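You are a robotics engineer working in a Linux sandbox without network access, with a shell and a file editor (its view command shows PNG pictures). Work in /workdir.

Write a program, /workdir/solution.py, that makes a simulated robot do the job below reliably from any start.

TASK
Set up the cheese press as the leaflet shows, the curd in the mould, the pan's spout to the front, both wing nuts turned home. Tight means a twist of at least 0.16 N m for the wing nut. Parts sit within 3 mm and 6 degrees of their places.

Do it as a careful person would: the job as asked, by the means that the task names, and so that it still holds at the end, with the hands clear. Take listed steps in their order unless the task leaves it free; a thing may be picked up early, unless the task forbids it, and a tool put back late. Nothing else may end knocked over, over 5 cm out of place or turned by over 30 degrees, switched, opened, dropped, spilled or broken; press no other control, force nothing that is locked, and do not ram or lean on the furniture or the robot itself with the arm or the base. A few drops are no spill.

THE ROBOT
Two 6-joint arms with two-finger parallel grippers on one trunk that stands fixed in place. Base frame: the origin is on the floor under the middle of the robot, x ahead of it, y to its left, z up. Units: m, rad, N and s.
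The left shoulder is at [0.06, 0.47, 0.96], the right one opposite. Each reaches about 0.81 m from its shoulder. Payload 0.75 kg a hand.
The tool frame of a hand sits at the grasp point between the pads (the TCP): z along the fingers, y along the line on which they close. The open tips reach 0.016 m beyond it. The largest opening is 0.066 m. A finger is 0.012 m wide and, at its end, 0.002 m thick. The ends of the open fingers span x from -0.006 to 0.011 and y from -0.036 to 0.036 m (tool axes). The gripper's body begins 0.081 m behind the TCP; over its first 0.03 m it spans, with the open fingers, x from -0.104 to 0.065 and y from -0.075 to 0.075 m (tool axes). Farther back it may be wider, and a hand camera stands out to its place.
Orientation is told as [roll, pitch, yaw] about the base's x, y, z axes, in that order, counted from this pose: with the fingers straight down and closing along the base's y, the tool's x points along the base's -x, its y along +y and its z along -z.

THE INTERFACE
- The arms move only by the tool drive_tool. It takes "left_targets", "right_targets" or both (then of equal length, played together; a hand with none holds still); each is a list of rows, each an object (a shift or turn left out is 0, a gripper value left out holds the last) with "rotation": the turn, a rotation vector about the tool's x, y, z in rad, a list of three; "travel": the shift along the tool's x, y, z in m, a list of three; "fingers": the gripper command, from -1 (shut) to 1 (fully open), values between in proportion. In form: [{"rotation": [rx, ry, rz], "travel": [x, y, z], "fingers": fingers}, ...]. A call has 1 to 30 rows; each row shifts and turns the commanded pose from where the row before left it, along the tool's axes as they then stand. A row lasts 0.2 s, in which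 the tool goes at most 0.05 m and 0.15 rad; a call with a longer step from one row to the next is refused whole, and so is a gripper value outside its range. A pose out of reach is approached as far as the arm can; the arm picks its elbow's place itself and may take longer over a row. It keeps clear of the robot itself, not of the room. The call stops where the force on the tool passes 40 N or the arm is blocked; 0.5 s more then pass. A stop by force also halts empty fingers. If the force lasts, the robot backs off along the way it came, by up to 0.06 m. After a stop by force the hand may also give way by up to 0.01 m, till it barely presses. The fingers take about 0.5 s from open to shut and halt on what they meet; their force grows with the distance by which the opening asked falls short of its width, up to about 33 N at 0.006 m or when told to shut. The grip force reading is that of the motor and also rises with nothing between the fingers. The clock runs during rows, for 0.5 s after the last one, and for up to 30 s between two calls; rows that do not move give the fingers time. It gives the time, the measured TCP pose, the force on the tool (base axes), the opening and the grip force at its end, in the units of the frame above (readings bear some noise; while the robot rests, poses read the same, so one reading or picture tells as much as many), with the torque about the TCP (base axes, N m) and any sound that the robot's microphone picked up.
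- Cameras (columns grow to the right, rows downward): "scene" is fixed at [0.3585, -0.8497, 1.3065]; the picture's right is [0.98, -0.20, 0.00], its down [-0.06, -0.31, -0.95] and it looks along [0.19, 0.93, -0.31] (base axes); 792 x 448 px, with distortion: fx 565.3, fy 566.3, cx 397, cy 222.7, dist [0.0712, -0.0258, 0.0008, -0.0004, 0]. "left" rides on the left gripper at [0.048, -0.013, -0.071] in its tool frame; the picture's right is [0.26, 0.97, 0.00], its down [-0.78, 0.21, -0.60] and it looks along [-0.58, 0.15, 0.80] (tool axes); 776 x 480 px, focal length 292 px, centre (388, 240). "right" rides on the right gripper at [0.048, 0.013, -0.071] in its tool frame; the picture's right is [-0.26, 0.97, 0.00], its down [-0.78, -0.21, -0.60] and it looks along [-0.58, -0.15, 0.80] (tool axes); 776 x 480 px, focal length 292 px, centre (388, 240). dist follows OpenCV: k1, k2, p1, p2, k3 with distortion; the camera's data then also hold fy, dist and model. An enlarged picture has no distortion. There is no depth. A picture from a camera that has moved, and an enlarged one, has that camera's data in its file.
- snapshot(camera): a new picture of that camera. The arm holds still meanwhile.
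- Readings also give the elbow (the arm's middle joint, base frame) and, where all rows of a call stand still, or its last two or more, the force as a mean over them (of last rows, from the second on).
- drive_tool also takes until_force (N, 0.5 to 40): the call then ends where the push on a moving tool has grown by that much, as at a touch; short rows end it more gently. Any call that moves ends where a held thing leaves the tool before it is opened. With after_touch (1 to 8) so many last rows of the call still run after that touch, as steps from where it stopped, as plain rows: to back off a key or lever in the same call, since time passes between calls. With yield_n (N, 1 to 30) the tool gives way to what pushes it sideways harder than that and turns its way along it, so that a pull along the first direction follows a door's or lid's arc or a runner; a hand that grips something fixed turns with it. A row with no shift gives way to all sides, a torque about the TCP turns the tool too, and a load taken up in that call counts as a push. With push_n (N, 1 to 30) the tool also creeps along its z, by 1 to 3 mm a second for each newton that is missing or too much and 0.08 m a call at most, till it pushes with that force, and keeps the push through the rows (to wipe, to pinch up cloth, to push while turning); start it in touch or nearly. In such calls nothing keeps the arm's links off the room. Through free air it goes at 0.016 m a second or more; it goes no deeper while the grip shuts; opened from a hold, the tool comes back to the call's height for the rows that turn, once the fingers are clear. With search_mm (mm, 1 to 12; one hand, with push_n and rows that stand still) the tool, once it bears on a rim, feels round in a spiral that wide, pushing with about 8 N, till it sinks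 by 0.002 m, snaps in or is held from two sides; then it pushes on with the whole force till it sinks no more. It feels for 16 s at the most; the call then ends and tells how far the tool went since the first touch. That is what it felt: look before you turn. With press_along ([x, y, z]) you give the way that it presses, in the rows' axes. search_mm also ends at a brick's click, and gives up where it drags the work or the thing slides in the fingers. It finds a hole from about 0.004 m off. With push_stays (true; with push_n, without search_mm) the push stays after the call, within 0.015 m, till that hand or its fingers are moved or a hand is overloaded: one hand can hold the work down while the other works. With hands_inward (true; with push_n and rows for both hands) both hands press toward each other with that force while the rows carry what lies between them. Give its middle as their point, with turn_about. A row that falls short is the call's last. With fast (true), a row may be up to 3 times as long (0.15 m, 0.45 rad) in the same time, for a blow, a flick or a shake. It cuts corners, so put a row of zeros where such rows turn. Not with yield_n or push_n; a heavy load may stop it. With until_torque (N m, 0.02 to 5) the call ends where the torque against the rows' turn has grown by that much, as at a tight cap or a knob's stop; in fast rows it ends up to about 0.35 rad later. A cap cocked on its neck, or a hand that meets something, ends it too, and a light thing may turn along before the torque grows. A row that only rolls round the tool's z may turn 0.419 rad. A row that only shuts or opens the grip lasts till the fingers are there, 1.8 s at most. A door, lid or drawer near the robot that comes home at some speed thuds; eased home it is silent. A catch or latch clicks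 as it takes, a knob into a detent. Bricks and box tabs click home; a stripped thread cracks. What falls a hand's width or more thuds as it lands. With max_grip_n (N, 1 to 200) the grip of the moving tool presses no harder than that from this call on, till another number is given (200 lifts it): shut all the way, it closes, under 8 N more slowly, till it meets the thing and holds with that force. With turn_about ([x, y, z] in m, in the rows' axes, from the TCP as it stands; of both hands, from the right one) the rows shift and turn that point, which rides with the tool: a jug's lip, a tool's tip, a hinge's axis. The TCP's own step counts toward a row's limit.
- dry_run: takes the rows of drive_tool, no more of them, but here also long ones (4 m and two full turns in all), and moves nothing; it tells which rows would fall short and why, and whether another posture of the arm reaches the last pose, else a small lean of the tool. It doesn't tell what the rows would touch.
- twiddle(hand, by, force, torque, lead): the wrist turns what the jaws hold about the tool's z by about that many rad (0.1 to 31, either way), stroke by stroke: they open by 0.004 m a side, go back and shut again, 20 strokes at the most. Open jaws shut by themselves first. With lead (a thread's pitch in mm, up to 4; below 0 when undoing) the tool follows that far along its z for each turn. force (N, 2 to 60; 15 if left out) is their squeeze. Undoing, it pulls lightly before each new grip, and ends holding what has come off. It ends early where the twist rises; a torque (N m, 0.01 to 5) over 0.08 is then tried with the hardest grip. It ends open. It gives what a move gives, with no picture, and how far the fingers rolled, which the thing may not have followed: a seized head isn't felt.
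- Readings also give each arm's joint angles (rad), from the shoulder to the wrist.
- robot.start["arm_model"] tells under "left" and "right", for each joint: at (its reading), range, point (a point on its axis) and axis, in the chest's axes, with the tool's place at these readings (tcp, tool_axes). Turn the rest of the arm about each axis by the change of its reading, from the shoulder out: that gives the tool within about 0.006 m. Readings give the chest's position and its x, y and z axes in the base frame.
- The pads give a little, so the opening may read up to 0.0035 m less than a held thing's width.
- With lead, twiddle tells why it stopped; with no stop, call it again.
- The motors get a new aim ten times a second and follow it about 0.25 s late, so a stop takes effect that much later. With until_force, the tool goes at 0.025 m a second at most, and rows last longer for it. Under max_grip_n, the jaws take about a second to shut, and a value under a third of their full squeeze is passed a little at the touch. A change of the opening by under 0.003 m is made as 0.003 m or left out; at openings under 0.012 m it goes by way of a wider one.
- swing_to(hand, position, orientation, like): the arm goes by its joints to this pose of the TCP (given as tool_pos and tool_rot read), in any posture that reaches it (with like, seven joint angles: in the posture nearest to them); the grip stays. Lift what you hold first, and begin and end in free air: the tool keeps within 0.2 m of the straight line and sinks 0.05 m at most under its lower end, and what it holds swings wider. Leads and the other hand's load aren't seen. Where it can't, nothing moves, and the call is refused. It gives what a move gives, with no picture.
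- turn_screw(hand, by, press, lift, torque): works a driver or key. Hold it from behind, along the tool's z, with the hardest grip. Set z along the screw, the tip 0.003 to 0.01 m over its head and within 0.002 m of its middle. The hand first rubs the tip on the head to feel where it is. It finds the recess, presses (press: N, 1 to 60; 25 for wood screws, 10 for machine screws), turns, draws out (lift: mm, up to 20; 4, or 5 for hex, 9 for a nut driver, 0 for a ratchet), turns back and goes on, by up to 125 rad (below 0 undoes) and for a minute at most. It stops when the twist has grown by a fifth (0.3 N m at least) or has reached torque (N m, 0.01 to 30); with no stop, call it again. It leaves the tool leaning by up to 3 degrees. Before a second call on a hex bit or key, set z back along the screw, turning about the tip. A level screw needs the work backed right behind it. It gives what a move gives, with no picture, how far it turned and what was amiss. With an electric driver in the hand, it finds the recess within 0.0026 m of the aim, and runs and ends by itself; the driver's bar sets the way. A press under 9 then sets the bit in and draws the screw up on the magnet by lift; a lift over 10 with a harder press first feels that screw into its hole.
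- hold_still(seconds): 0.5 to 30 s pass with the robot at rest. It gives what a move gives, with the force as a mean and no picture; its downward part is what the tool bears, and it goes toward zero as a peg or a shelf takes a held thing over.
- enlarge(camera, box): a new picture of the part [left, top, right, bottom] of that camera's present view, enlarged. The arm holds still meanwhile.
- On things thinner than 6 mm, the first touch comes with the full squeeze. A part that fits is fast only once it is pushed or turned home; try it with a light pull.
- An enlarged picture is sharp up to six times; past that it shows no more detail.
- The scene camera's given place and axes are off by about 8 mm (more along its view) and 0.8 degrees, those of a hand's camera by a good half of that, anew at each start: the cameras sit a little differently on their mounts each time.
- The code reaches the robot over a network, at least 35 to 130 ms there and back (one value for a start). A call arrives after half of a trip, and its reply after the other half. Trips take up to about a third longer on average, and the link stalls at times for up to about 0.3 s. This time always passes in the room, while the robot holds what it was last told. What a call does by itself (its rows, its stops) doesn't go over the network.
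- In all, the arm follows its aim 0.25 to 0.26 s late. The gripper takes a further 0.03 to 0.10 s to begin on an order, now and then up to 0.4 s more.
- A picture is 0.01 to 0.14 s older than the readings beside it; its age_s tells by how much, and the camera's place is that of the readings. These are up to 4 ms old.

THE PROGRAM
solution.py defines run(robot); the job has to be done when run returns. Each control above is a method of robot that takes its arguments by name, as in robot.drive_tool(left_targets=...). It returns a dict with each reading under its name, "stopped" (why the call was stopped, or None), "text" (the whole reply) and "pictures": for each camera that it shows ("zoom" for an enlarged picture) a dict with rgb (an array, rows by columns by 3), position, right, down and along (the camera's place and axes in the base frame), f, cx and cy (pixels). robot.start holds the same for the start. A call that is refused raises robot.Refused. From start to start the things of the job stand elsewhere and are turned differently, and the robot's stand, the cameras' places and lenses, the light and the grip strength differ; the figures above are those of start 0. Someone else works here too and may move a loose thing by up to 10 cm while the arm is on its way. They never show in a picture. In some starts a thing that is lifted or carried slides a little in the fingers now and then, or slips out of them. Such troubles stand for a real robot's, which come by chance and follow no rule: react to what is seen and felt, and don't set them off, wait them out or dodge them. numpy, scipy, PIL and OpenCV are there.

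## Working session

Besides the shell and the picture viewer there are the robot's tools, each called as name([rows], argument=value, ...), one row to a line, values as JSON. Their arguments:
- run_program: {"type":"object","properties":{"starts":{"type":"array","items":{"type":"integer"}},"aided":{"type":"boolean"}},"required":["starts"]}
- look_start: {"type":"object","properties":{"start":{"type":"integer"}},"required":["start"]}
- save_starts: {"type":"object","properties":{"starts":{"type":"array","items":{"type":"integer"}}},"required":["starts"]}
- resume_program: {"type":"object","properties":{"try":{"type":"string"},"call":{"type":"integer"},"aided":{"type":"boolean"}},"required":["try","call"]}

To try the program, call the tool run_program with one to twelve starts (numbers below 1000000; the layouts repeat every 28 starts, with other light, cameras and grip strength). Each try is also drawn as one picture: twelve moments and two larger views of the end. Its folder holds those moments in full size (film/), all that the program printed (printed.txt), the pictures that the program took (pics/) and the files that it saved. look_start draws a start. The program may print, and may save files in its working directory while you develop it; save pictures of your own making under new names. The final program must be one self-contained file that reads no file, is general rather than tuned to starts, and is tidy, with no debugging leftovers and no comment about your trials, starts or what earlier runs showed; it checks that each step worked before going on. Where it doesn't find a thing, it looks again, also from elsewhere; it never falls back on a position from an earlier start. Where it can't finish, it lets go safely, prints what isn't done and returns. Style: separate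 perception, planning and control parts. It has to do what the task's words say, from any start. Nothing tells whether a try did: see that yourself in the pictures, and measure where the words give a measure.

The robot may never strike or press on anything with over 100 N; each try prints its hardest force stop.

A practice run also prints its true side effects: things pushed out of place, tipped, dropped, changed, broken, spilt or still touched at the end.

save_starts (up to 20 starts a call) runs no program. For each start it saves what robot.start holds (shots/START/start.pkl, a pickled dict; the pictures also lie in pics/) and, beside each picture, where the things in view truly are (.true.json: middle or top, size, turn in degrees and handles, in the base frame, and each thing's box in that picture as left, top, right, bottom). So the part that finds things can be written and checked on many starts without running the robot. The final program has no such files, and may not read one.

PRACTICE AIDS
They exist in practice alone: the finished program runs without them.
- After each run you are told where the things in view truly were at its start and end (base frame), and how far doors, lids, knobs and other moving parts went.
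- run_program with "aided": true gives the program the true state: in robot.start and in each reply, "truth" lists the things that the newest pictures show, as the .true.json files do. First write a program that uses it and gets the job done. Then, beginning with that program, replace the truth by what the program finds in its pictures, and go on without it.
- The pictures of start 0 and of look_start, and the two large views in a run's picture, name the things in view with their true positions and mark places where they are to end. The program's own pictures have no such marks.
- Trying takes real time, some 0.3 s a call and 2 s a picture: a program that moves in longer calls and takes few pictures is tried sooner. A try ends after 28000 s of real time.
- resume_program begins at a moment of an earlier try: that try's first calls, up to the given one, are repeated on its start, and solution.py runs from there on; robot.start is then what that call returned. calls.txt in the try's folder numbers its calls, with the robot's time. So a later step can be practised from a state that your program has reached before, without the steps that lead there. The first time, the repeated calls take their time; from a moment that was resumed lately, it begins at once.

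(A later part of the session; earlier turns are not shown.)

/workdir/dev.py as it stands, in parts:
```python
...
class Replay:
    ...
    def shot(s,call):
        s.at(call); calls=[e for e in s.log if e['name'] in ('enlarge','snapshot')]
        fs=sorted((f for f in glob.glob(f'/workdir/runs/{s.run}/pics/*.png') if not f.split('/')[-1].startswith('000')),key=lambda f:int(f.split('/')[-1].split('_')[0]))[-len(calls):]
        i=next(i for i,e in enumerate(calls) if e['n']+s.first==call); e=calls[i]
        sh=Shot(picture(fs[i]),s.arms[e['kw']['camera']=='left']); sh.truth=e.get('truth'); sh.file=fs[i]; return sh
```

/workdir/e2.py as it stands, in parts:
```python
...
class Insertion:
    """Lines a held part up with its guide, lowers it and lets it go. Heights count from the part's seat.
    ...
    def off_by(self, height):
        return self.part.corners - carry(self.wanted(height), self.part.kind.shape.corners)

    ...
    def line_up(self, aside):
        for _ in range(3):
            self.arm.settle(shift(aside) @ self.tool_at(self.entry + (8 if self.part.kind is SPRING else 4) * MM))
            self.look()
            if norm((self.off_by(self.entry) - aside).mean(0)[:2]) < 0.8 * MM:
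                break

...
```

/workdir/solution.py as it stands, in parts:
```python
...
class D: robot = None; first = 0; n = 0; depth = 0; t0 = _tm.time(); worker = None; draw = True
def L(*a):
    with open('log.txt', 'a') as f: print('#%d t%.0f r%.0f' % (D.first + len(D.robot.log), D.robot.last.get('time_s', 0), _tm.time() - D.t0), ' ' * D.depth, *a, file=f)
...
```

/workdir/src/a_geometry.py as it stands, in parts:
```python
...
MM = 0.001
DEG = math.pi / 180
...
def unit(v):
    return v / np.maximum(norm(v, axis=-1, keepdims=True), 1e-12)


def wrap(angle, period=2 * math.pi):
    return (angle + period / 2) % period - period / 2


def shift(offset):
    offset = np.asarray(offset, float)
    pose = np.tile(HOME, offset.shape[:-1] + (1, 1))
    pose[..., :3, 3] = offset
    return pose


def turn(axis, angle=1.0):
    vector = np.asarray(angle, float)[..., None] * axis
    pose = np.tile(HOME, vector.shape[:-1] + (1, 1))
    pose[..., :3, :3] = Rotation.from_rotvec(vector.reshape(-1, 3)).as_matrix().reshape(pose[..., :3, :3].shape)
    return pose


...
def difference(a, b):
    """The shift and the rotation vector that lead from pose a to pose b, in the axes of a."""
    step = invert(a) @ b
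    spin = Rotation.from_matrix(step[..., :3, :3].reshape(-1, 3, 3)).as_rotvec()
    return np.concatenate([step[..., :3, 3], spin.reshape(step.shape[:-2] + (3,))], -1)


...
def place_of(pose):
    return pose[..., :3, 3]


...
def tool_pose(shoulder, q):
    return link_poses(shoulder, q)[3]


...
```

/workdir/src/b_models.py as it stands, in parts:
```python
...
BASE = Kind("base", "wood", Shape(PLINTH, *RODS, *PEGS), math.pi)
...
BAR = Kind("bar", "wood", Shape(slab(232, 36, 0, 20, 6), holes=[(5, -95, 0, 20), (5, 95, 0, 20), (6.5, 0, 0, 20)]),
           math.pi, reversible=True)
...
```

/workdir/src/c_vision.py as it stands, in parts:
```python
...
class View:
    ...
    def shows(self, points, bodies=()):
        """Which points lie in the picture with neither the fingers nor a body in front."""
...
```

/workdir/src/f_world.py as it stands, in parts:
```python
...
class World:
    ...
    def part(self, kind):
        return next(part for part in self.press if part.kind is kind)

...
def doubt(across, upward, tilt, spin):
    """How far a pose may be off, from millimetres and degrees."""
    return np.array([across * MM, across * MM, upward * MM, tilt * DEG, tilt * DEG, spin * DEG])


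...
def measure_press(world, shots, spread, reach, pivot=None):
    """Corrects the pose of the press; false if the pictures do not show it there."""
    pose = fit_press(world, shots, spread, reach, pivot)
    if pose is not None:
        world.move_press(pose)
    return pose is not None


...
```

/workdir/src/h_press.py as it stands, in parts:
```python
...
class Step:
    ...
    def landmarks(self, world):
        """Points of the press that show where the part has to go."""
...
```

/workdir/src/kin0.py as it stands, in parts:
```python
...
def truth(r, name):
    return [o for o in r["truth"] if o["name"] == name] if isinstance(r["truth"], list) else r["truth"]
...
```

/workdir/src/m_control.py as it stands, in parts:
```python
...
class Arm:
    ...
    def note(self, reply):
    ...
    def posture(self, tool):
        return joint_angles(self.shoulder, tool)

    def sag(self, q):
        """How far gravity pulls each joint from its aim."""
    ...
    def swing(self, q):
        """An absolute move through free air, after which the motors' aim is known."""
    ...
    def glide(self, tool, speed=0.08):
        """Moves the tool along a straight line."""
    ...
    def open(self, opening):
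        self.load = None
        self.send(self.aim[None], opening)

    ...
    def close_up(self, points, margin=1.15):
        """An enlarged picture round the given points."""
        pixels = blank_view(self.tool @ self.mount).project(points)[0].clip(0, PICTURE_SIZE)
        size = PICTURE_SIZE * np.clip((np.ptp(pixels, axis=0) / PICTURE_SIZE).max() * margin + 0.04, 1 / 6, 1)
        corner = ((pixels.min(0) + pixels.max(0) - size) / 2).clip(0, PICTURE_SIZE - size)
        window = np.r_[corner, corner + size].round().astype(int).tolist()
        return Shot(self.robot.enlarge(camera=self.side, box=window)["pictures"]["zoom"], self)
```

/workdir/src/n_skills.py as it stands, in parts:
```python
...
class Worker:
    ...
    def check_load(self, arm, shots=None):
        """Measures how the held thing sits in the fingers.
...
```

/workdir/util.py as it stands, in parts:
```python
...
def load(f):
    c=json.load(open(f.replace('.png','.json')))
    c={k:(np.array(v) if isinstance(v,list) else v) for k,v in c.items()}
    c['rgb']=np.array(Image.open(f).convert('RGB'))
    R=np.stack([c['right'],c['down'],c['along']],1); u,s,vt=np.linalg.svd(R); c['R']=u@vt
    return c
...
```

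```bash
cd /workdir && cat src/m_control.py src/h_press.py exp/f3.py exp/harness.txt src/z_job.py
```

```text
# ======================================================================================
# CONTROL
# ======================================================================================

class Stopped(Trouble):
    """The robot ended a move early."""


class Arm:
    """One arm with its calibration. Postures are true joint angles: readings plus offsets."""

    FRICTION = np.array([2.8, 2.2, 7.8, 0.8, 2.0, 1.8]) * 1e-3
    FRICTION_BY_LOAD = np.array([0, 0.67, 0, 0.3, 0.7, 0])
    FINGERS_DOWN = turn(Y, math.pi)

    def __init__(self, robot, side):
        self.robot, self.side = robot, side
        self.mirror = np.array([-1, 1, 1, -1, 1, -1] if side == "left" else [1] * 6)
        self.shoulder = np.array(robot.start["chest position"]) + [0.06, -0.47 * self.mirror[0], 0]
        self.offsets, self.mount = np.zeros(6), CAMERA_MOUNT[side]
        self.trim, self.load = np.zeros(6), None
        self.note(robot.start)
        self.aim, self.aim_is_known = self.reading, False

    def note(self, reply):
        tool = shift(reply[f"{self.side}_tool_pos"]) @ self.FINGERS_DOWN
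        tool[:3, :3] = Rotation.from_euler("xyz", reply[f"{self.side}_tool_rot"]).as_matrix() @ tool[:3, :3]
        coarse = np.delete(reply[f"{self.side}_joint angles"], 2) * self.mirror
        fine = joint_angles(self.shoulder, tool)
        self.reading = fine if np.all(abs(fine - coarse) < 0.01) else coarse
        self.opening = reply[f"{self.side}_width"]
        self.force = np.array(reply[f"{self.side}_force"])
        self.moment = np.array(reply[f"{self.side}_moment"])

    @property
    def q(self):
        return self.reading + self.offsets

    @property
    def tool(self):
        return tool_pose(self.shoulder, self.q)

    @property
    def bodies(self):
        _, fore, _, tool = link_poses(self.shoulder, self.q)
        return [(hand_shape(self.opening), tool), (FOREARM_BODY, fore)]

    def posture(self, tool):
        return joint_angles(self.shoulder, tool)

    def sag(self, q):
        """How far gravity pulls each joint from its aim."""
        upper, fore, wrist, tool = link_poses(self.shoulder, q)
        hand, arm = tool[..., :3, 2], fore[..., :3, 2]
        levers = [0 * hand, 2.5 * hand + 8.3 * arm + 15.3 * upper[..., :3, :3] @ unit(UPPER_ARM),
                  1.1 * hand + 8.7 * arm, 9.8 * hand, 3.8 * hand, -1.7 * tool[..., :3, 0]]
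        axes = [0 * hand, upper[..., :3, 1], upper[..., :3, 1], arm, wrist[..., :3, 1], hand]
        return 1e-3 * np.stack([(np.cross(lever, -Z) * axis).sum(-1) for lever, axis in zip(levers, axes)], -1)

    def swing(self, q):
        """An absolute move through free air, after which the motors' aim is known."""
        aim = q - self.offsets - self.sag(q)
        tool = tool_pose(self.shoulder, aim)
        turned = Rotation.from_matrix((tool @ self.FINGERS_DOWN)[:3, :3]).as_euler("xyz")
        self.note(self.robot.swing_to(hand=self.side, position=place_of(tool).tolist(), orientation=turned.tolist(),
                                      like=np.insert(aim * self.mirror, 2, 0).tolist()))
        self.aim, self.aim_is_known = aim, True

    def paced(self, path, speed):
        """Postures along a path, one for each row, easing in and out."""
        tools = tool_pose(self.shoulder, path)
        steps = difference(tools[:-1], tools[1:])
        rows = np.maximum(norm(steps[:, :3], axis=1) / (0.2 * speed), norm(steps[:, 3:], axis=1) / min(0.28, 1.4 * speed))
        rows = np.r_[0, np.cumsum(np.maximum(rows, abs(np.diff(path, axis=0)).max(1) / 0.3) + 1e-9)]
        count = math.ceil(rows[-1]) + (2 if rows[-1] > 1 else 0)
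        pace = np.minimum(np.minimum(np.arange(1, count + 1) / 2, np.arange(count, 0, -1) / 3), 1)
        marks = np.cumsum(pace) / pace.sum() * rows[-1]
        return np.stack([np.interp(marks, rows, column) for column in path.T], 1)

    def aims(self, postures):
        """The aims that take the arm through postures: each joint is led by its sag and its friction."""
        last, way, ways = self.q, np.zeros(6), []
        for q in postures:
            moving = abs(q - last) > 7e-4
            way, last = np.where(moving, np.sign(q - last), way), np.where(moving, q, last)
            ways.append(way)
        sag = self.sag(postures)
        return postures - self.offsets - sag + self.trim + np.array(ways) * (self.FRICTION + self.FRICTION_BY_LOAD * abs(sag))

    def send(self, aims, fingers=None, **options):
        """Plays joint aims as rows; raises Stopped where the robot ends them early."""
        for first in range(0, len(aims), 30):
            chunk = np.concatenate([[self.aim], aims[first:first + 30]])
            tools = tool_pose(self.shoulder, chunk)
            steps = difference(tools[:-1], tools[1:])
            rows = [{"travel": step[:3].tolist(), "rotation": step[3:].tolist()} for step in steps]
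            if fingers is not None:
                rows[0]["fingers"] = float(np.clip(2 * fingers / FULL_OPENING - 1, -1, 1))
            if norm(steps[:, :3], axis=1).max() > 0.049 or norm(steps[:, 3:], axis=1).max() > 0.149:
                options["fast"] = True
            reply = self.robot.drive_tool(**{f"{self.side}_targets": rows}, **options)
            self.note(reply)
            self.aim = chunk[-1]
            if reply["stopped"] or "out of reach" in reply["text"]:
                self.aim, self.aim_is_known = self.reading, False
                raise Stopped(f"the {self.side} arm was stopped: {reply['stopped'] or 'out of reach'}")

    def follow(self, legs, speed, rest=0, **options):
        """Goes along chains of postures, slowing down between them, and rests for some rows."""
        if np.isnan(np.concatenate(legs)).any():
            raise Trouble(f"the {self.side} arm does not reach there")
        starts = [self.q] + [leg[-1] for leg in legs]
        aims = self.aims(np.concatenate([self.paced(np.r_[[start], leg], speed) for start, leg in zip(starts, legs)]))
        self.send(np.concatenate([aims, aims[-1:].repeat(rest, 0)]), **options)

    def go(self, postures, speed=0.26):
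        """Goes from posture to posture by even turns of the joints."""
        if not self.aim_is_known:
            self.swing(self.q)
        self.trim = np.zeros(6)
        self.follow([np.linspace(a, b, 12)[1:] for a, b in itertools.pairwise([self.q, *postures])], speed, rest=1)

    def glide(self, tool, speed=0.08):
        """Moves the tool along a straight line."""
        step = difference(self.tool, tool)
        shares = np.linspace(0, 1, 2 + int(norm(step[:3]) / 0.01 + norm(step[3:]) / 0.05))[1:]
        path = self.posture(self.tool @ nudge(shares[:, None] * step))
        if not abs(np.diff(np.r_[[self.q], path], axis=0)).max() < 0.6:
            raise Trouble(f"the {self.side} arm does not reach there")
        self.follow([path], speed, rest=1)

    def settle(self, tool, tolerance=0.8 * MM):
        """Glides to a pose in free air and makes up for what the arm falls short; its height matters least."""
        for _ in range(4):
            self.glide(tool)
            self.trim += 0.4 * (self.posture(tool) - self.q).clip(-0.008, 0.008)
            if norm((place_of(self.tool) - place_of(tool)) * [1, 1, 0.6]) < tolerance:
                break

    def relax(self):
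        """Stops pulling or pushing."""
        self.send((self.reading - self.sag(self.q))[None].repeat(2, 0))

    def open(self, opening):
        self.load = None
        self.send(self.aim[None], opening)

    def shut(self, force=200):
        self.send(self.aim[None], 0, max_grip_n=force)

    def grips(self, width):
        """Whether the opening is that of a thing so wide, which may give a little."""
        return max(0.25 * MM, 0.85 * width - 4 * MM) < self.opening < width + 5 * MM

    def snapshot(self):
        return Shot(self.robot.snapshot(camera=self.side)["pictures"][self.side], self)

    def close_up(self, points, margin=1.15):
        """An enlarged picture round the given points."""
        pixels = blank_view(self.tool @ self.mount).project(points)[0].clip(0, PICTURE_SIZE)
        size = PICTURE_SIZE * np.clip((np.ptp(pixels, axis=0) / PICTURE_SIZE).max() * margin + 0.04, 1 / 6, 1)
        corner = ((pixels.min(0) + pixels.max(0) - size) / 2).clip(0, PICTURE_SIZE - size)
        window = np.r_[corner, corner + size].round().astype(int).tolist()
        return Shot(self.robot.enlarge(camera=self.side, box=window)["pictures"]["zoom"], self)


# ---- The press: its steps, the strokes that turn a nut, and a place for it within reach ----

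@dataclass(eq=False)
class Step:
    """A part's seat on the base, in millimetres: how high it sits, at what height it meets its guide,
    how far above its seat it may be let go, and how far it may be set off the guide's middle."""
    kind: Kind
    guide: Kind
    x: float
    height: float
    entry: float
    drop: float
    play: float = 0.0

    @property
    def seat(self):
        return shift(np.array([self.x, 0, self.height]) * MM)

    def place(self, world):
        """The seat as it now stands."""
        seat = world.base.pose @ self.seat
        for step, guide in world.seated.items():
            if step.kind is self.guide:
                offset = (place_of(guide.pose) - place_of(seat)) * [1, 1, 0]
                seat = shift(offset * max(0, 1 - self.play * MM / max(norm(offset), 1e-9))) @ seat
        return seat

    def landmarks(self, world):
        """Points of the press that show where the part has to go."""
        if self.height > 150:
            rods = [self.x * MM] if self.x else [-ROD_X, ROD_X]
            return carry(world.base.pose, [(x, 0, ROD_TOP - down) for x in rods for down in (0, 0.01, 0.022)])
        if self.guide is BASE:
            return carry(world.base.pose, [solid.at for solid in (*RODS, *PEGS)])
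        ring = along_ring(self.kind.shape.high[0] * 1.15, (self.entry - self.height) * MM * Z, 1)[0]
        return carry(self.place(world), ring)

    def goals(self, seat):
        yaws = circle(24)[:12] if self.kind is NUT else [0]
        return [Spot(shift(drop * MM * Z) @ seat @ turn(Z, yaw), (self.entry + 16 - self.height - drop) * MM, drop / 15, True)
                for drop in np.arange(0, self.drop + 1, 5) for yaw in yaws]


STEPS = [Step(PAN, BASE, 0, 28, 37.5, 0), Step(GRID, PAN, 0, 31.5, 46, 5, 0.5), Step(MOULD, GRID, 0, 36.5, 46, 0, 1),
         Step(CURD, MOULD, 0, 36.5, 111.5, 45, 1), Step(FOLLOWER, MOULD, 0, 91.5, 111.5, 5),
         Step(PUSHER, FOLLOWER, 0, 101.5, 119.5, 5), Step(BAR, BASE, 0, 151.5, 235, 30),
         *[Step(kind, BASE, x, height, 235, drop) for kind, height, drop in
           ((SPRING, 171.5, 25), (WASHER, 211.5, 10), (NUT, 226, 0)) for x in (-95, 95)]]

BEARINGS = circle(36)
STROKE_SPAN = 11
STROKE_LEANS = np.array([-75, -60, -45, -30, 15, 30, 45, 55, 65, 75, 85]) * DEG
STROKE_OPENING = 0.062
HUB_HEIGHT, WING_HEIGHT, NUT_TRAVEL, PITCH = 10.5 * MM, 18.5 * MM, 9.5 * MM, 1.25 * MM


def stroke_tools(point, bearing, lean):
    """Tool poses with the finger tips at a point of a nut's axis."""
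    return shift(point) @ leaning(bearing, lean + 0 * bearing) @ shift(4 * MM * Z - FINGER_TIP)


def nut_grip(pose, last):
    """The point, the bearing and the width at which a nut is gripped for a stroke: by its hub or by its wing tips."""
    first = last + (heading(pose) - last - 15 * DEG) % (90 * DEG) + 15 * DEG
    by_hub = abs(wrap(first - heading(pose), math.pi)) < 45 * DEG
    return place_of(pose) + (HUB_HEIGHT if by_hub else WING_HEIGHT) * Z, first, (18 if by_hub else 46) * MM


def stroke_strains(arm, seats, room=None):
    """The strain of strokes at each lean and each bearing at which they may end."""
    def postures_at(height):
        points = place_of(seats)[..., None, None, :] + height * Z
        return arm.posture(stroke_tools(points, BEARINGS, STROKE_LEANS[:, None]))

    postures = postures_at(WING_HEIGHT)
    costs = strain(postures)
    if room and np.isfinite(costs).any():
        lowest = postures_at(HUB_HEIGHT - NUT_TRAVEL)[np.isfinite(costs)]
        costs[np.isfinite(costs)] += ramp(room.crowding(arm, lowest, hand_probe(STROKE_OPENING)), 0.4, 0.9)
    window = (np.arange(len(BEARINGS))[:, None] + np.arange(STROKE_SPAN + 1)) % len(BEARINGS)
    jumps = abs(np.roll(postures, -1, -2) - postures).max(-1)[..., window[:, :-1]].max(-1)
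    return np.where(jumps < 0.8, (costs[..., window].max(-1) + costs[..., window].mean(-1)) / 2, np.inf)


def plan_strokes(room, arms, seat):
    """The arm, the lean and the last bearing for the strokes that turn a nut."""
    costs = np.array([stroke_strains(arm, seat, room) for arm in arms])
    if np.isinf(costs).all():
        raise Trouble("no arm can turn the nut")
    arm, lean, bearing = np.unravel_index(costs.argmin(), costs.shape)
    return arms[arm], STROKE_LEANS[lean], BEARINGS[bearing]


def step_costs(world, arms, step, thing, poses):
    """How hard a step is with the base at each of some poses."""
    model = World(0.0)
    model.things = [Thing(BASE, HOME)] + [Thing(done.kind, done.seat) for done in STEPS[:STEPS.index(step)]]
    room, kind = Room(model, []), step.kind
    goal = max(step.goals(step.seat), key=lambda goal: place_of(goal.pose)[2])
    grips = [grip for grip in grips_for(kind) if grip.tool[2, 2] < -0.45]
    variants = (circle_of(kind) @ np.array([grip.tool for grip in grips])[:, None]).reshape(-1, 4, 4)
    family = np.arange(len(variants)) // len(circle_of(kind))
    chosen = np.random.default_rng(0).permutation(len(variants))[:150 if kind is not GRID else None]
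    probe = hand_probe(grips[0].opening)
    chosen = chosen[[(room.distance(carry(goal.pose @ variant, probe.points)) > probe.margins(probe.points)).all()
                     for variant in variants[chosen]]]
    costs = []
    for arm in arms:
        taking = np.array([visit_strain(arm, Spot(thing.pose), thing.pose @ symmetries(kind) @ grip.tool, world.height).min()
                           for grip in grips])
        taking = np.minimum(taking, LEG_COST * (2 if kind is BAR else 1)) + [grip.cost for grip in grips]
        tools = poses[:, None] @ goal.pose @ variants[chosen]
        costs.append((visit_strain(arm, goal, tools, world.height) + taking[family[chosen]]).min(1))
    return np.min(costs, 0)


def circle_of(kind):
    return turn(Z, circle(12)) if kind is NUT or not kind.period else symmetries(kind)[:round(2 * math.pi / kind.period)]


def base_gap(world, poses, things):
    """How far the plinth stays from the counter's edge, the backdrop and some things."""
    rim = carry(poses, PLINTH_RIM)
    flat = rim.reshape(-1, 3)
    things = [thing for thing in things if norm(thing.centre - place_of(world.base.pose)) < thing.kind.shape.radius + 0.3]
    gaps = [flat[:, 0] - world.front + 0.022, world.room_behind(flat)] + [thing.distance(flat) for thing in things]
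    return np.min(gaps, 0).reshape(rim.shape[:-1]).min(-1)


def misplacement(poses, goal):
    """How far poses of the base are from a goal; turns count much, as they are best made while there is room."""
    ends = np.outer([-0.16, 0.16], X)
    return np.sqrt(np.square(carry(poses, ends) - carry(goal, ends)).sum(-1).mean(-1))


def plan_workplace(world, arms):
    """The pose of the base between the boards at which the steps are easiest, counting the way there."""
    base = world.base
    dx, dy, yaw = combinations(np.arange(-12, 2) * 0.02, np.arange(-5, 6) * 0.02, np.arange(-6, 7) * 15 * DEG)
    poses = shift(place_of(base.pose) + np.stack([dx, dy, 0 * dx], 1)) @ turn(Z, heading(base.pose) + yaw)
    stay = (dx == 0) & (dy == 0) & (yaw == 0)
    poses = poses[stay | (base_gap(world, poses, world.all(BOARD)) > 0.022)]
    way = misplacement(poses, base.pose)
    costs = 2 * (way > 0.005) + 25 * way
    for step in STEPS[-2:]:
        costs += 3 * np.min([stroke_strains(arm, poses @ step.seat).min((1, 2)) for arm in arms], 0).clip(0, 20)
    best = np.argsort(costs)[:300]
    poses, costs = poses[best], costs[best]
    for step in STEPS:
        costs += step_costs(world, arms, step, world.all(step.kind)[-(step.x > 0)], poses).clip(0, 60)
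    return poses[costs.argmin()]


def swept_by_base(start, goal):
    """Room that the plinth may need on its way."""
    return [(PLINTH_ROOM, start @ nudge(share * difference(start, goal))) for share in np.linspace(0, 1, 6)]


DRAG_INERTIA = 0.12 ** 2 + ROD_X ** 2
DRAG_LAG, ROD_OPENING = 6 * MM, 36 * MM


@functools.cache
def rod_grips(rod):
    """Tool poses at the foot of a rod that the hand gets to without touching the base."""
    tools = np.array([grip.tool for z in (55, 70) for grip in pinches(0, 0, z, 7.6, 6, leans=LEANS[abs(LEANS) < 1.4])])
    tools = (shift(rod * X) @ turn(Z, circle(24))[:, None] @ tools).reshape(-1, 4, 4)
    probe, ways = hand_probe(ROD_OPENING), visit_tools(Spot(HOME, 0), tools, 2)[:, :3]
    model = World(0.0)
    model.things = [Thing(BASE, HOME)]
    gaps = Room(model, []).distance(carry(ways, probe.points))
    return tools[(0.7 * gaps > probe.margins(probe.points)).all((1, 2))]


def dragged(pose, rod, travels):
    """The poses through which the base slides when it is pulled by a rod."""
    poses = [np.tile(pose, (len(travels), 1, 1))]
    for _ in range(8):
        point, step = carry(poses[-1], rod * X), travels / 8
        spin = np.cross(point - place_of(poses[-1]), step)[:, 2] / DRAG_INERTIA
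        poses.append(shift(point + step) @ turn(Z, spin) @ shift(-point) @ poses[-1])
    return np.stack(poses, 1)


@dataclass
class Pull:
    """An arm's grip on a rod, given in the frame of the base, and the way that it pulls."""
    arm: "Arm"
    rod: float
    grip: np.ndarray
    travel: np.ndarray


def plan_pull(world, arms, goal):
    """The pull that brings the base nearest to a goal; None if none helps."""
    base, spot, probe = world.base, Spot(world.base.pose, 0), hand_probe(ROD_OPENING)
    others, before = [thing for thing in world.things if thing is not base], Room(world, arms)
    bearing, length = combinations(circle(36), [0.012, 0.02, 0.03, 0.045, 0.06, 0.08, 0.1])
    travels, options = turn(Z, bearing)[:, :3, 0] * length[:, None], []
    for rod in (-ROD_X, ROD_X):
        poses = dragged(base.pose, rod, travels)
        gaps = base_gap(world, poses, others)
        safe = (gaps >= np.minimum(gaps[:, :1], 0.006 + 0.1 * length[:, None]) - MM).all(1)
        options += [(left, rod, travel, end) for left, travel, end in
                    zip(misplacement(poses[safe, -1], goal), travels[safe], poses[safe, -1])]
    for left, rod, travel, end in sorted(options, key=lambda option: option[0])[:60]:
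        if left > misplacement(base.pose, goal) - 0.003:
            break
        tools = shift([0 * travel, travel])[:, None] @ base.pose @ rod_grips(rod)
        costs = np.array([visit_strain(arm, spot, tools, world.height).max(0) for arm in arms]) + 30 * rod_grips(rod)[:, 2, 3]
        after = Room(world.with_pose(base, end), arms)
        for rank in np.argsort(costs, None)[:min(15, np.isfinite(costs).sum())]:
            side, index = np.unravel_index(rank, costs.shape)
            first, last = postures = arms[side].posture(visit_tools(spot, tools[:, index], 2)[:, :3])
            if (np.isfinite(strain_along(postures[:, 2])) and before.crowding(arms[side], first, probe).max() < 0.8
                    and after.crowding(arms[side], last, probe).max() < 0.8):
                return Pull(arms[side], rod, rod_grips(rod)[index], travel)
    return None
def tnut(nut):
    t = min(truth(NUT), key=lambda t: norm(np.array(t['centre']) - nut.centre), default=None); b = truth(BASE)
    return t and 'true z %.1f yaw %.0f base %.0f' % ((t['foot_top_z'][0] - (b[0]['foot_top_z'][0] if b else D.worker.world.height)) * 1e3, t['yaw'], b[0]['yaw'] if b else 0)
def xstroke(w, arm, nut, lean, last, squeeze, most=math.pi, speed=0.1, **options):
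    point, first, width = nut_grip(nut.pose, last); sweep = min(first - last, most)
    arm.settle(stroke_tools(point, first, lean), 1.2 * MM); arm.shut(squeeze); m0 = arm.moment[2]; w0 = arm.opening; h0 = heading(arm.tool, 1); stop = ''
    try: arm.follow([arm.posture(stroke_tools(point, np.linspace(first, first - sweep, 12)[1:], lean))], speed, rest=3, **options)
    except Stopped as e: stop = str(e)[22:90]
    done = -wrap(heading(arm.tool, 1) - h0)
    L('stroke', 'hub' if width < .03 else 'WING', 'sq', squeeze, options, 'sweep %.0f/%.0f w %.1f>%.1f Mz %.2f>%.2f' % (done / DEG, sweep / DEG, w0 * 1e3, arm.opening * 1e3, m0, arm.moment[2]), 'F', arm.force, stop, D.robot.last.get('sound') or '')
    nut.pose = nut.pose @ turn(Z, -done) @ shift(-PITCH * done / (2 * math.pi) * Z)
    arm.open(STROKE_OPENING)
    if stop: arm.swing(arm.q)
def look(w, arm, nut, lean, last):
    w.face_nut(arm, nut, lean, last); lag = w.watch_nut(arm, nut); h = difference(w.world.base.pose, nut.pose)[2] * 1e3
    L('nut h %.1f yaw %.0f lag %.0f' % (h, heading(nut.pose) / DEG, lag / DEG), tnut(nut)); return h, lag
def run_down(w, step):
    nut = w.world.seated[step]; checkpoint('run_down')
    arm, lean, last = w.reach_nut(nut)
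    for i in range(45):
        h, lag = look(w, arm, nut, lean, last)
        if h < 217.6 or (lag > 20 * DEG and h < 219): break
        xstroke(w, arm, nut, lean, last, 8, **({'until_torque': .2} if step.x > 0 and i % 4 < 2 else {}))
    arm.glide(arm.tool @ shift(-APPROACH * Z))
def tighten(w, step):
    nut = w.world.seated[step]; checkpoint('tighten')
    arm, lean, last = w.reach_nut(nut); h, lag = look(w, arm, nut, lean, last)
    for level in ((5, 8, 12, 18, 33) if step.x < 0 else (.1, .16, .24, .35)):
        for i in range(14):
            if step.x < 0: xstroke(w, arm, nut, lean, last, level, 40 * DEG, .05)
            else: xstroke(w, arm, nut, lean, last, 200, 40 * DEG, .03, until_torque=level)
            stopped = any(e.get('stopped') for e in D.robot.log[-3:])
            h, lag = look(w, arm, nut, lean, last)
            if lag > 10 * DEG or stopped: break
    arm.glide(arm.tool @ shift(-APPROACH * Z))
def main(w):
    if not w.world.seated:
        w.persist(w.find_front)
        w.persist(w.place_base)
    for step in STEPS:
        if step not in w.world.seated: w.persist(w.fit, step)
    for step in STEPS[-2:]: w.persist(run_down, w, step)
    for step in STEPS[-2:]: w.persist(tighten, w, step)
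    checkpoint('end')

# ---- dev harness ----
import base64 as _b64, zlib as _zl, sys as _sys, os as _os
KINDS = {k.name: k for k in (BASE, PAN, GRID, MOULD, CURD, FOLLOWER, PUSHER, BAR, SPRING, WASHER, NUT, BOARD)}
TRUE_NAME = {'base': 'press base', 'pan': 'drip pan', 'grid': 'draining grid', 'mould': 'cheese mould', 'curd': 'wrapped curd', 'follower': 'follower disc', 'pusher': 'pusher block', 'bar': 'pressure bar', 'spring': 'press spring', 'washer': 'spring washer', 'nut': 'wing nut'}
class D: robot = None; first = 0; n = 0; depth = 0; t0 = _tm.time(); worker = None; draw = True
def L(*a):
    with open('log.txt', 'a') as f: print('#%d t%.0f r%.0f' % (D.first + len(D.robot.log), D.robot.last.get('time_s', 0), _tm.time() - D.t0), ' ' * D.depth, *a, file=f)
def pack(w):
    W = w.world
    return dict(cal=[(a.offsets, a.mount) for a in w.arms], h=W.height, things=[(t.kind.name, t.pose) for t in W.things], fx=W.fixtures[0][1], front=W.front, side=W.side,
                bd=np.packbits(W.backdrop < 0), seated=[(STEPS.index(s), W.things.index(t)) for s, t in W.seated.items()])
def unpack(w, d):
    for a, (o, m) in zip(w.arms, d['cal']): a.offsets, a.mount = o, m
    W = w.world = World(d['h']); W.things = [Thing(KINDS[n], T) for n, T in d['things']]; W.fixtures = [(RESTS, d['fx']), (STAKES, d['fx'])]; W.front, W.side = d['front'], d['side']
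    W.chart = Chart(*WORKPLACE, Survey.CELL); sh = W.chart.spots.shape[:2]; f = np.unpackbits(d['bd'])[:sh[0] * sh[1]].reshape(sh)
    W.backdrop = (distance_transform_edt(1 - f) - distance_transform_edt(f)) * W.chart.cell
    W.seated = {STEPS[i]: W.things[j] for i, j in d['seated']}
def checkpoint(tag):
    w = D.worker
    if w.world is None or w.world.backdrop is None or any(a.load for a in w.arms): return
    n = D.first + max([0] + [e['n'] for e in D.robot.log if e['name'] in ('drive_tool', 'swing_to')])
    _pk.dump(pack(w), open('state_%d.pkl' % n, 'wb')); L('checkpoint', n, tag)
def _name(shape): return next((k.name for k in KINDS.values() if k.shape is shape), 'press' if isinstance(shape, Shape) else 'fingers')
_fit0, _seek0 = fit_pose, seek_pose
def fit_pose(*a, **k): return _logged(_fit0, *a, **k)
def seek_pose(*a, **k): return _logged(_seek0, *a, **k)
def _logged(_fit, views, shape, pose, spread, reaches, pivot=None, others=()):
    new, support = _fit(views, shape, pose, spread, reaches, pivot, others)
    caller = _sys._getframe(2).f_code.co_name
    if caller == 'seek_pose': return new, support
    if caller not in ('measure_afresh', 'calibrate_camera'):
        D.n += 1; c = place_of(pivot) if pivot is not None and caller != 'measure_load' else carry(pose, shape.centre)
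        L('fit%d' % D.n, caller[8:], _name(shape), 'v%d sup %.2f' % (len(views), support), 'd', (carry(new @ invert(pose), c) - c) * 1e3, (pose[:3, :3] @ difference(pose, new)[3:] / DEG).round(1))
        if D.draw:
            v = views[-1]; im = v.rgb[..., ::-1].copy()
            for u in v.project(visible_edges(v, shape, new, others, None)[0])[0]: cv2.circle(im, (int(u[0] * 16), int(u[1] * 16)), 16, (255, 0, 255), -1, cv2.LINE_AA, 4)
            cv2.putText(im, '%d %s %s %.2f' % (D.n, caller[8:], _name(shape), support), (5, 30), 0, 1, (0, 255, 255), 2)
            cv2.imwrite('fit%03d.jpg' % D.n, im, [cv2.IMWRITE_JPEG_QUALITY, 70])
    return new, support
def _say(x):
    if isinstance(x, Thing): return '%s%s t%d' % (x.kind.name, (x.centre * 1e3).round(), slant(x.pose) / DEG)
    if isinstance(x, Step): return 'step%d:%s' % (STEPS.index(x), x.kind.name)
    if isinstance(x, Arm): return x.side
    if isinstance(x, Insertion): return '%s %s off %s' % (x.arm.side, x.part.kind.name, (x.off_by(0).mean(0) * 1e3).round(1))
    if isinstance(x, Pull): return '<%s rod %d %s>' % (x.arm.side, x.rod * 1e3, (x.travel[:2] * 1e3).round())
    if isinstance(x, Kind): return x.name
    if isinstance(x, Visit):
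        T = x.spot.pose @ x.grip.tool
        return '<%s lean %d az %d at %s c%.1f%s>' % (x.arm.side, math.copysign(180 - slant(T) / DEG, -T[2, 0]), heading(T, 1) / DEG - 90, (place_of(x.spot.pose) * 1e3).round(), x.cost, ' FINAL' if x.spot.final else ' AIR' if x.spot.giver else '')
    if isinstance(x, (list, tuple)) and len(x) < 7: return '[' + ' '.join(map(_say, x)) + ']'
    if isinstance(x, np.ndarray): return '%s y%.0f' % ((place_of(x) * 1e3).round(), heading(x) / DEG) if x.shape == (4, 4) else str(x) if x.size < 7 else ''
    return '%.3g' % x if isinstance(x, (float, int)) else ''
def _traced(f, mark=False):
    def g(*a, **k):
        if mark: checkpoint(f.__name__ + ' ' + ' '.join(map(_say, a)))
        planning = f.__name__.startswith('plan') or f.__name__ == 'lettering'
        if not planning: L(f.__name__, *map(_say, a))
        D.depth += 1; t = _tm.time()
        try: r = f(*a, **k)
        except Trouble as e: L('!!', f.__name__, type(e).__name__, e); raise
        finally: D.depth -= 1
        if planning: L(f.__name__, '->', _say(r), '%.0fs' % (_tm.time() - t))
        return r
    return g
for _n in TRACE_METHODS:
    if hasattr(Worker, _n): setattr(Worker, _n, _traced(getattr(Worker, _n), _n in MARKS))
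for _n in 'run post_watcher sinks line_up check_seat'.split(): setattr(Insertion, _n, _traced(getattr(Insertion, _n)))
for _n in 'plan_transfer plan_workplace plan_pull plan_strokes lettering'.split(): globals()[_n] = _traced(globals()[_n])
_settle = Arm.settle
def _s(a, tool, *r):
    n = len(D.robot.log); _settle(a, tool, *r); L('settle', len(D.robot.log) - n, (place_of(a.tool) - place_of(tool)) * 1e3)
Arm.settle = _s
_shut = Arm.shut
def _h(a, *r): _shut(a, *r); L('shut -> %.1f' % (a.opening * 1e3), 'F', a.force)
Arm.shut = _h
_winit = Worker.__init__
def _wi(w, robot): _winit(w, robot); D.worker = w
Worker.__init__ = _wi
def truth(kind): return [t for t in getattr(D.robot, 'truth_now', []) if t['name'] == TRUE_NAME[kind.name]]
_final_run = globals().get('run')
def run(robot):
    D.robot = robot = Tap(robot)
    try:
        states = _pk.loads(_zl.decompress(_b64.b64decode(STATES)))
        if 'resume' in states:
            e = robot.start; _, D.first, st = min(states['resume'], key=lambda s: norm(s[0] - np.r_[e['left_tool_pos'], e['right_tool_pos'], e['time_s'] / 1000]))
            w = Worker(robot); unpack(w, st)
            for a in w.arms: a.swing(a.q)
            main(w)
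        elif states:
            s = min(states, key=lambda k: norm(np.array(k) - robot.start['pictures']['scene']['position']))
            w = Worker(robot); unpack(w, states[s])
            for a in w.arms:
                a.swing(np.r_[a.q[0], a.q[1] - 0.3, a.q[2:4], 1.9, a.q[5]]); a.go([PARKED * a.mirror])
            main(w)
        else: _final_run(robot)
    except Exception:
        print(''.join(_tb.format_exc().splitlines(True)[-8:])); L(_tb.format_exc())
    L('end'); robot.save()


# ======================================================================================
# THE JOB
# ======================================================================================

def set_up_press(worker):
    worker.get_to_know()
    worker.find_front()
    worker.place_base(plan_workplace(worker.world, worker.arms)[0])
    for step in STEPS:
        worker.fit(step)
```

```bash
cd /workdir && cat mk.py src/tap.txt lg.py cl.py tr.py && python3 lg.py 029_start0 | tail -50
```

```text
"""mk.py final | full | exp/x.py s1 s2 ... | exp/x.py RUN:call"""
import sys, glob, pickle, zlib, base64, os, numpy as np, json, py_compile
src=''.join(open(f).read() for f in sorted(glob.glob('/workdir/src/[a-z]_*.py')))
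a=sys.argv[1:]
if a[0]!='final':
    states={}
    if len(a)>1 and ':' in a[1]:
        states=dict(resume=[])
        for x in a[1:]:
            r,c=x.split(':'); lg=pickle.load(open(f'/workdir/runs/{r}/log.pkl','rb')); first=int(open(f'/workdir/runs/{r}/log.txt').readline()[1:].split()[0]); first=first-2 if first>8 else 0
            e=next(e for e in lg if e['n']+first==int(c))
            states['resume'].append((np.r_[e['left_tool_pos'],e['right_tool_pos'],e['time_s']/1000],int(c),pickle.load(open(f'/workdir/runs/{r}/state_{c}.pkl','rb'))))
    else:
        for s in map(int,a[1:]):
            run=('010' if s<6 else '013' if s<17 else '019')+'_start%d'%s
            h,things,fx,bd,fr,sd=pickle.load(open('/workdir/old/w%d.pkl'%s,'rb')); c=pickle.load(open(f'/workdir/runs/{run}/cal.pkl','rb'))[1]
            key=tuple(pickle.load(open(f'/workdir/shots/{s}/start.pkl','rb'))['pictures']['scene']['position'])
            states[key]=dict(cal=[c['right'],c['left']],h=h,things=things,fx=fx,front=fr,side=sd,bd=np.packbits(bd<0),seated=[])
    src+=open('/workdir/src/tap.txt').read()+"STATES = %r\n"%base64.b64encode(zlib.compress(pickle.dumps(states)))
    src+="TRACE_METHODS = 'get_to_know find_again find_front take put_down drag place_base insert fit set_aside turn_nut tighten look_round hand_over press_down inspect centre_curd align slide shed reach_nut'.split(); MARKS = ('fit', 'place_base', 'turn_nut', 'find_front', 'inspect')\n"
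    src+=open('/workdir/exp/harness.txt').read()
    if a[0]!='full': src+=open(a[0]).read()
open('/workdir/solution.py','w').write(src); py_compile.compile('/workdir/solution.py',doraise=True); print(src.count('\n'),'lines')


# ---- development only ----
import pickle as _pk, time as _tm, traceback as _tb
class Tap:
    def __init__(s, robot):
        s._r = robot; s.start = robot.start; s.Refused = robot.Refused; s.log = []; s.last = robot.start; s.truth = {}; s._see(robot.start)
    def _see(s, r):
        if r.get("truth"): s.truth_now = r["truth"]
    def __getattr__(s, name):
        f = getattr(s._r, name)
        def g(**kw):
            t = _tm.time(); r = f(**kw); s._see(r)
            e = {k: v for k, v in r.items() if k != "pictures"}
            e["pictures"] = {c: {k: v for k, v in p.items() if k != "rgb"} for c, p in r.get("pictures", {}).items()}
            e.update(n=len(s.log) + 1, name=name, kw=kw, real=_tm.time() - t, wall=t); s.log.append(e)
            if "time_s" in r: s.last = r
            return r
        return g
    def save(s): _pk.dump(s.log, open("log.pkl", "wb"))
np.set_printoptions(precision=2, suppress=True, linewidth=200)
"""lg.py RUN [from [to]] [-a]: compact log"""
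import sys,re
a=[x for x in sys.argv[1:] if x[0]!='-']; ALL='-a' in sys.argv; BRIEF='-b' in sys.argv
lo=int(a[1]) if len(a)>1 else 0; hi=int(a[2]) if len(a)>2 else 1e9
prev=None
for l in open('/workdir/runs/%s/log.txt'%a[0]):
    m=re.match(r'#(\d+) t(\d+) r(\d+) +(.*)',l)
    if not m: continue
    n,t,r,x=int(m[1]),m[2],m[3],m[4]
    if not lo<=n<=hi: continue
    x=re.sub(r'\[ +','[',re.sub(r' +',' ',x)); x=re.sub(r'(\d)\.([ \]])',r'\1\2',x)
    f=re.match(r'fit(\d+) (\w*) (\w+) v(\d+) sup (\S+) d \[(.*?)\] \[(.*?)\]',x)
    if f:
        d=[float(v) for v in f[6].split()]; ro=[float(v) for v in f[7].split()]
        if BRIEF or not (ALL or float(f[5])<.4 or max(map(abs,d))>2.2 or max(map(abs,ro))>3): continue
        x='f%s %s %s %s %s | %s'%(f[1],f[2][:1],f[3],f[5][1:],' '.join('%.1f'%v for v in d),' '.join('%.0f'%v for v in ro))
        print(' ',x); continue
    if x.startswith(('settle','plan_transfer','shut','plan_pull')) and not ALL: continue
    if x.startswith('checkpoint'): continue
    if x.startswith('!!'):
        if x[-30:]==prev: continue
        prev=x[-30:]
    else: prev=None
    if BRIEF and x.startswith(('take','insert','drag','put_down','lettering')): continue
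    print('#%d t%s r%s'%(n,t,r),x[:130])
"""cl.py RUN a b: calls"""
import sys,pickle,numpy as np
np.set_printoptions(precision=1,suppress=True,linewidth=200)
L=pickle.load(open('/workdir/runs/%s/log.pkl'%sys.argv[1],'rb')); a,b=map(int,sys.argv[2:4])
import re
first=int(re.match(r'#(\d+)',open('/workdir/runs/%s/log.txt'%sys.argv[1]).readline())[1]); first=first-2 if first>8 else 0
for e in L:
    if a<=e['n']+first<=b:
        kw=e['kw']; s='left' if 'left_targets' in kw or kw.get('hand')=='left' or kw.get('camera')=='left' else 'right'
        rows=kw.get(s+'_targets',[])
        print(e['n']+first,e['name'][:5],s[0],len(rows),{k:v for k,v in kw.items() if not k.endswith('targets') and k not in('camera','box','hand','like','position','orientation')},rows[0].get('fingers','') if rows else '',*([ 't%.1f'%e['time_s'],np.array(e[s+'_tool_pos'])*1e3,'w%.1f'%(e[s+'_width']*1e3),'g',e[s+'_finger_force'],'F',e[s+'_force'],'M',e[s+'_moment']] if s+'_width' in e else []),e.get('stopped') or '', e.get('sound') or '')
"""tr.py RUN a b names...: truth of things relative to the base (mm) at picture calls"""
import sys,pickle,numpy as np,re
np.set_printoptions(precision=1,suppress=True,linewidth=200)
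lg=pickle.load(open('/workdir/runs/%s/log.pkl'%sys.argv[1],'rb')); a,b=map(int,sys.argv[2:4]); names=sys.argv[4:]
first=int(re.match(r'#(\d+)',open('/workdir/runs/%s/log.txt'%sys.argv[1]).readline())[1]); first=first-2 if first>8 else 0
base=None; prev=None
for e in lg:
    T=e.get('truth') or []
    base=next((t for t in T if t['name']=='press base'),base)
    if a<=e['n']+first<=b and T and base:
        o=''
        for n in names:
            for t in T:
                if n in t['name'] and 'board' not in t['name']:
                    d=(np.array(t['centre'][:2])-base['centre'][:2])*1e3
                    if np.linalg.norm(d)<150: o+=' %s(%.0f %.0f z%.0f t%d y%.0f)'%(n,*d,(t['foot_top_z'][0]-base['foot_top_z'][0])*1e3,t.get('tilt',0),(t['yaw']-base['yaw']+180)%360-180)
        if o and o!=prev: print(e['n']+first,'base(%.0f %.0f)'%tuple(np.array(base['centre'][:2])*1e3),o)
        prev=o or prev
  f27 l washer .58 -1.7 0.8 2.5 | -1 -1 1
  f28 s press .34 0.2 -0.2 0.1 | 0 0 -0
  f29 s press .38 -0.0 -0.0 0.1 | 0 -0 -0
  f31 e base .39 0.6 -1.1 -0.4 | -0 0 -0
  f33 s press .34 0.0 0.1 0.4 | 0 0 -0
  f34 s press .38 0.1 0.3 -0.6 | 0 -0 -0
#415 t625 r176 sinks left washer off [0.2 1.2 27.8] 0.0115 [0 0 0] 0.02
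  f39 e base .39 -0.0 0.1 0.0 | -0 -0 0
#419 t633 r197 line_up left washer off [1.5 -0.3 21.8] [-0 -0 0]
  f41 s press .36 -0.2 -0.3 0.1 | 0 0 0
  f42 s press .36 0.0 0.1 -0.0 | 0 -0 -0
  f44 e base .35 0.1 0.0 -0.3 | -0 0 0
  f46 s press .34 -0.1 -0.0 0.1 | 0 0 -0
  f47 s press .38 0.1 0.3 -0.2 | 0 -0 -0
  f49 e base .32 0.1 0.0 -0.2 | -0 0 0
#429 t641 r221 sinks left washer off [-0.7 -0.3 29 ] 0.0115 [-0 -0 0] 0.02
#432 t646 r231 sinks left washer off [2.2 -0.2 10.1] 0 [-0 -0 0] 0.04
  f56 e base .35 0.2 -0.5 -0.1 | -0 -0 -0
#437 t652 r245 check_seat left washer off [0 0 0]
  f59 e base .28 0.6 -1.2 -0.3 | 0 -0 -0
#439 t652 r249 fit step10:washer
#439 t652 r249 take washer[555 -282 936] t0 <right lean 59 az 89 at [555 -282 934] c1.1>
  f61 t washer .53 -0.3 -1.9 2.2 | -10 7 -0
  f62 t washer .30 0.3 1.2 0.1 | -0 -4 1
#449 t670 r272 run right washer off [85.1 -351.2 -159.2]
  f64 s press .35 1.2 1.8 0.6 | 0 -0 0
  f65 s press .35 -0.0 0.0 0.0 | 0 -0 0
  f67 s press .32 -0.3 -1.2 0.1 | 0 -0 0
  f68 s press .32 0.0 -0.0 -0.1 | 0 -0 0
#454 t682 r296 post_watcher right washer off [2 -0.4 43.3]
  f70 s press .31 -0.3 -0.0 0.1 | -0 -0 -0
  f71 s press .31 -0.0 0.0 -0.1 | 0 -0 -0
  f74 l washer .21 0.0 -0.1 -1.4 | 1 -7 -2
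  f75 l washer .67 -0.1 -2.0 7.3 | 5 -12 -1
#458 t686 r311 put_down <right lean 49 az 87 at [445 -0 915] c0.3>
  f76 l washer .96 -0.0 0.6 -2.3 | -0 0 0
#466 t704 r340 take washer[446 1 918] t0 <left lean 50 az 9 at [446 1 915] c1.1>
  f80 l washer .88 -3.4 0.4 0.8 | 2 -1 -2
#477 t722 r364 run left washer off [-21.9 -66.2 -178 ]
  f84 s press .31 1.1 0.2 -0.8 | 0 0 0
  f85 s press .28 0.0 0.0 -0.0 | -0 0 -0
#482 t732 r381 post_watcher left washer off [-0.6 -0 35.9]
  f87 s press .30 -0.0 -0.0 -0.1 | -0 0 -0
#485 t737 r391 !! run Lost the base was lost from sight
#485 t737 r391 set_aside washer[470 66 1165] t0
#485 t737 r393 put_down <left lean 49 az -35 at [470 -71 925] c0.1 FINAL>
#494 t752 r419 find_again base[485 161 1033] t0
#499 t758 r433 look_round 
#534 t819 r517 Traceback (most recent call last):
#534 t819 r517 end
```

```bash
cd /workdir && cat > exp/f4.py <<'EOF'
def tpart(thing):
    t = min(truth(thing.kind), key=lambda t: norm(np.array(t['centre']) - thing.centre), default=None); b = truth(BASE)
    if b: D.base = b[0]
    b = getattr(D, 'base', None)
    if not t or not b: return ''
    d = turn(Z, -b['yaw'] * DEG)[:3, :3] @ (np.array(t['centre']) - b['centre'])
    return 'TRUE (%.1f %.1f) z %.1f tilt %s yaw %.0f' % (abs(d[0]) * 1e3 - 95 * (thing.kind is not BAR), d[1] * 1e3, (t['foot_top_z'][0] - b['foot_top_z'][0]) * 1e3, t.get('tilt'), wrap(t['yaw'] - b['yaw'], 180))
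def feel(arm, push, width):
    down = difference(tool_pose(arm.shoulder, arm.aim), tool_pose(arm.shoulder, arm.aim + arm.posture(shift(-MM * Z) @ arm.tool) - arm.q))[:3]
    t0 = D.robot.last['time_s']; p0 = place_of(arm.tool)
    kw = dict(search_mm=width) if width else {}
    reply = arm.robot.drive_tool(**{f"{arm.side}_targets": [{"travel": [0, 0, 0]}] * (3 if width else 12)}, push_n=push, press_along=unit(down).tolist(), **kw)
    arm.note(reply); arm.aim, arm.aim_is_known = arm.reading - arm.sag(arm.q), False
    L('FEEL', push, width, '%.1fs' % (reply['time_s'] - t0), 'moved', (place_of(arm.tool) - p0) * 1e3, 'F', arm.force, '|', ' '.join(l for l in reply['text'].splitlines() if not l.startswith(('left_', 'right_', 'time_s', 'chest')))[:300])
def guide(self, shots):
    world, step, marks = self.world, self.step, self.step.landmarks(self.world)
    shots = [shot for shot in shots if shot.shows(marks).mean() > 0.3]
    if shots: measure_press(world, shots, doubt(1.5, 0.7, 0, 0.8), 6 if len(shots) < 3 else 3)
Insertion.sight_guide = guide
Insertion.post_watcher = lambda self: None
def lower(self):
    arm = self.arm
    for size, bearing in ((0, 0), (2, 0), (3, 90), (3, 180), (4, 270), (2, 45), (0, 0)):
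        aside = size * MM * turn(Z, bearing * DEG)[:3, 0]
        self.line_up(aside); L('HOVER', size, bearing, tpart(self.part))
        feel(arm, 3, 5)
        self.part.pose = arm.tool @ self.load.pose
        self.worker.check_load(arm, [arm.close_up(self.part.corners, 2)])
        L('AFTER off', self.off_by(0).mean(0) * 1e3, tpart(self.part))
        if size == 0 and bearing == 0 and getattr(self, 'been', 0): break
        self.been = 1
        arm.glide(shift((self.entry + 0.016 - self.off_by(0)[:, 2].min()) * Z) @ self.arm.tool, 0.04)
        arm.swing(arm.q)
    return True
Insertion.lower = lower
EOF
python3 - <<'EOF'
s=open('/workdir/exp/f3.py').read()
open('/workdir/exp/f4.py','a').write(s)
EOF
python3 mk.py exp/f4.py 025_start0:361
```

```text
2776 lines
```

resume_program(try="025_start0", call=361, aided=true)

```text
start 0: the program ran to its end; ended at 1434 s after 427 calls; force stops 0; side effects: none; picture: runs/030_start0/film.png
truly, at the start (base frame, m): press base middle [0.567, 0.145, 1.032], turned -114.0 degrees; drip pan middle [0.601, 0.557, 0.934], turned -90.0 degrees; draining grid middle [0.678, 0.382, 0.942], turned -87.0 degrees; cheese mould middle [0.458, 0.374, 0.962], turned 139.0 degrees; wrapped curd middle [0.468, 0.487, 0.952], turned -90.0 degrees; follower disc middle [0.43, 0.602, 0.939], turned 50.0 degrees; pusher block middle [0.446, -0.113, 0.957], turned -49.0 degrees; pressure bar middle [0.644, -0.208, 0.935], turned -93.0 degrees; press spring middle [0.414, -0.193, 0.935], turned 90.0 degrees; spring washer middle [0.558, -0.224, 0.935], turned -93.0 degrees; press spring middle [0.397, -0.304, 0.923], turned -96.0 degrees; spring washer middle [0.555, -0.288, 0.935], turned -93.0 degrees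; wing nut middle [0.475, -0.208, 0.934], turned 128.0 degrees; wing nut middle [0.47, -0.274, 0.937], turned -93.0 degrees; press parts board middle [0.559, -0.204, 0.928], turned -93.0 degrees; dairy board middle [0.552, 0.472, 0.92], turned -90.0 degrees
truly, at the end (base frame, m): press base middle [0.482, 0.147, 1.032], turned -98.0 degrees; drip pan middle [0.469, 0.15, 0.952], turned -98.0 degrees; draining grid middle [0.482, 0.148, 0.964], turned -98.0 degrees; cheese mould middle [0.482, 0.149, 0.989], turned 117.0 degrees; pressure bar middle [0.482, 0.147, 1.078], turned 82.0 degrees; press spring middle [0.496, 0.24, 1.115], turned 166.0 degrees; spring washer middle [0.497, 0.241, 1.138], turned 17.0 degrees; press spring middle [0.468, 0.053, 1.101], turned 177.0 degrees; spring washer middle [0.469, 0.053, 1.123], turned -174.0 degrees; wing nut middle [0.475, -0.207, 0.934], turned 128.0 degrees; wing nut middle [0.471, -0.273, 0.937], turned -93.0 degrees; press parts board middle [0.56, -0.203, 0.928], turned -93.0 degrees; leaflet middle [0.82, -0.21, 1.048], turned -90.0 degrees; dairy board middle [0.552, 0.472, 0.92], turned -90.0 degrees
truly, parts that move: baking cabinet left drawer slides from 0 (shut) to 424 (open) mm: 0 at the start, 0 to 0 on the way, 0 at the end; jar cabinet right drawer slides from 0 (shut) to 424 (open) mm: 0 at the start, 0 to 0 on the way, 0 at the end
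    shots = [self.look_at(thing.corners, np.array([-0.4, side, 1]), 0.14) for side in (-0.4, 0.4)]
             ~~~~~~~~~~~~^^^^^^^^^^^^^^^^^^^^^^^^^^^^^^^^^^^^^^^^^^^^^^^^
  File "solution.py", line 2062, in look_at
    arm, posture = plan_view(self.room(), self.arms, points, direction, distance)
                   ~~~~~~~~~^^^^^^^^^^^^^^^^^^^^^^^^^^^^^^^^^^^^^^^^^^^^^^^^^^^^^
  File "solution.py", line 1357, in plan_view
    raise Trouble("no place to look from")
<run_path>.Trouble: no place to look from
```

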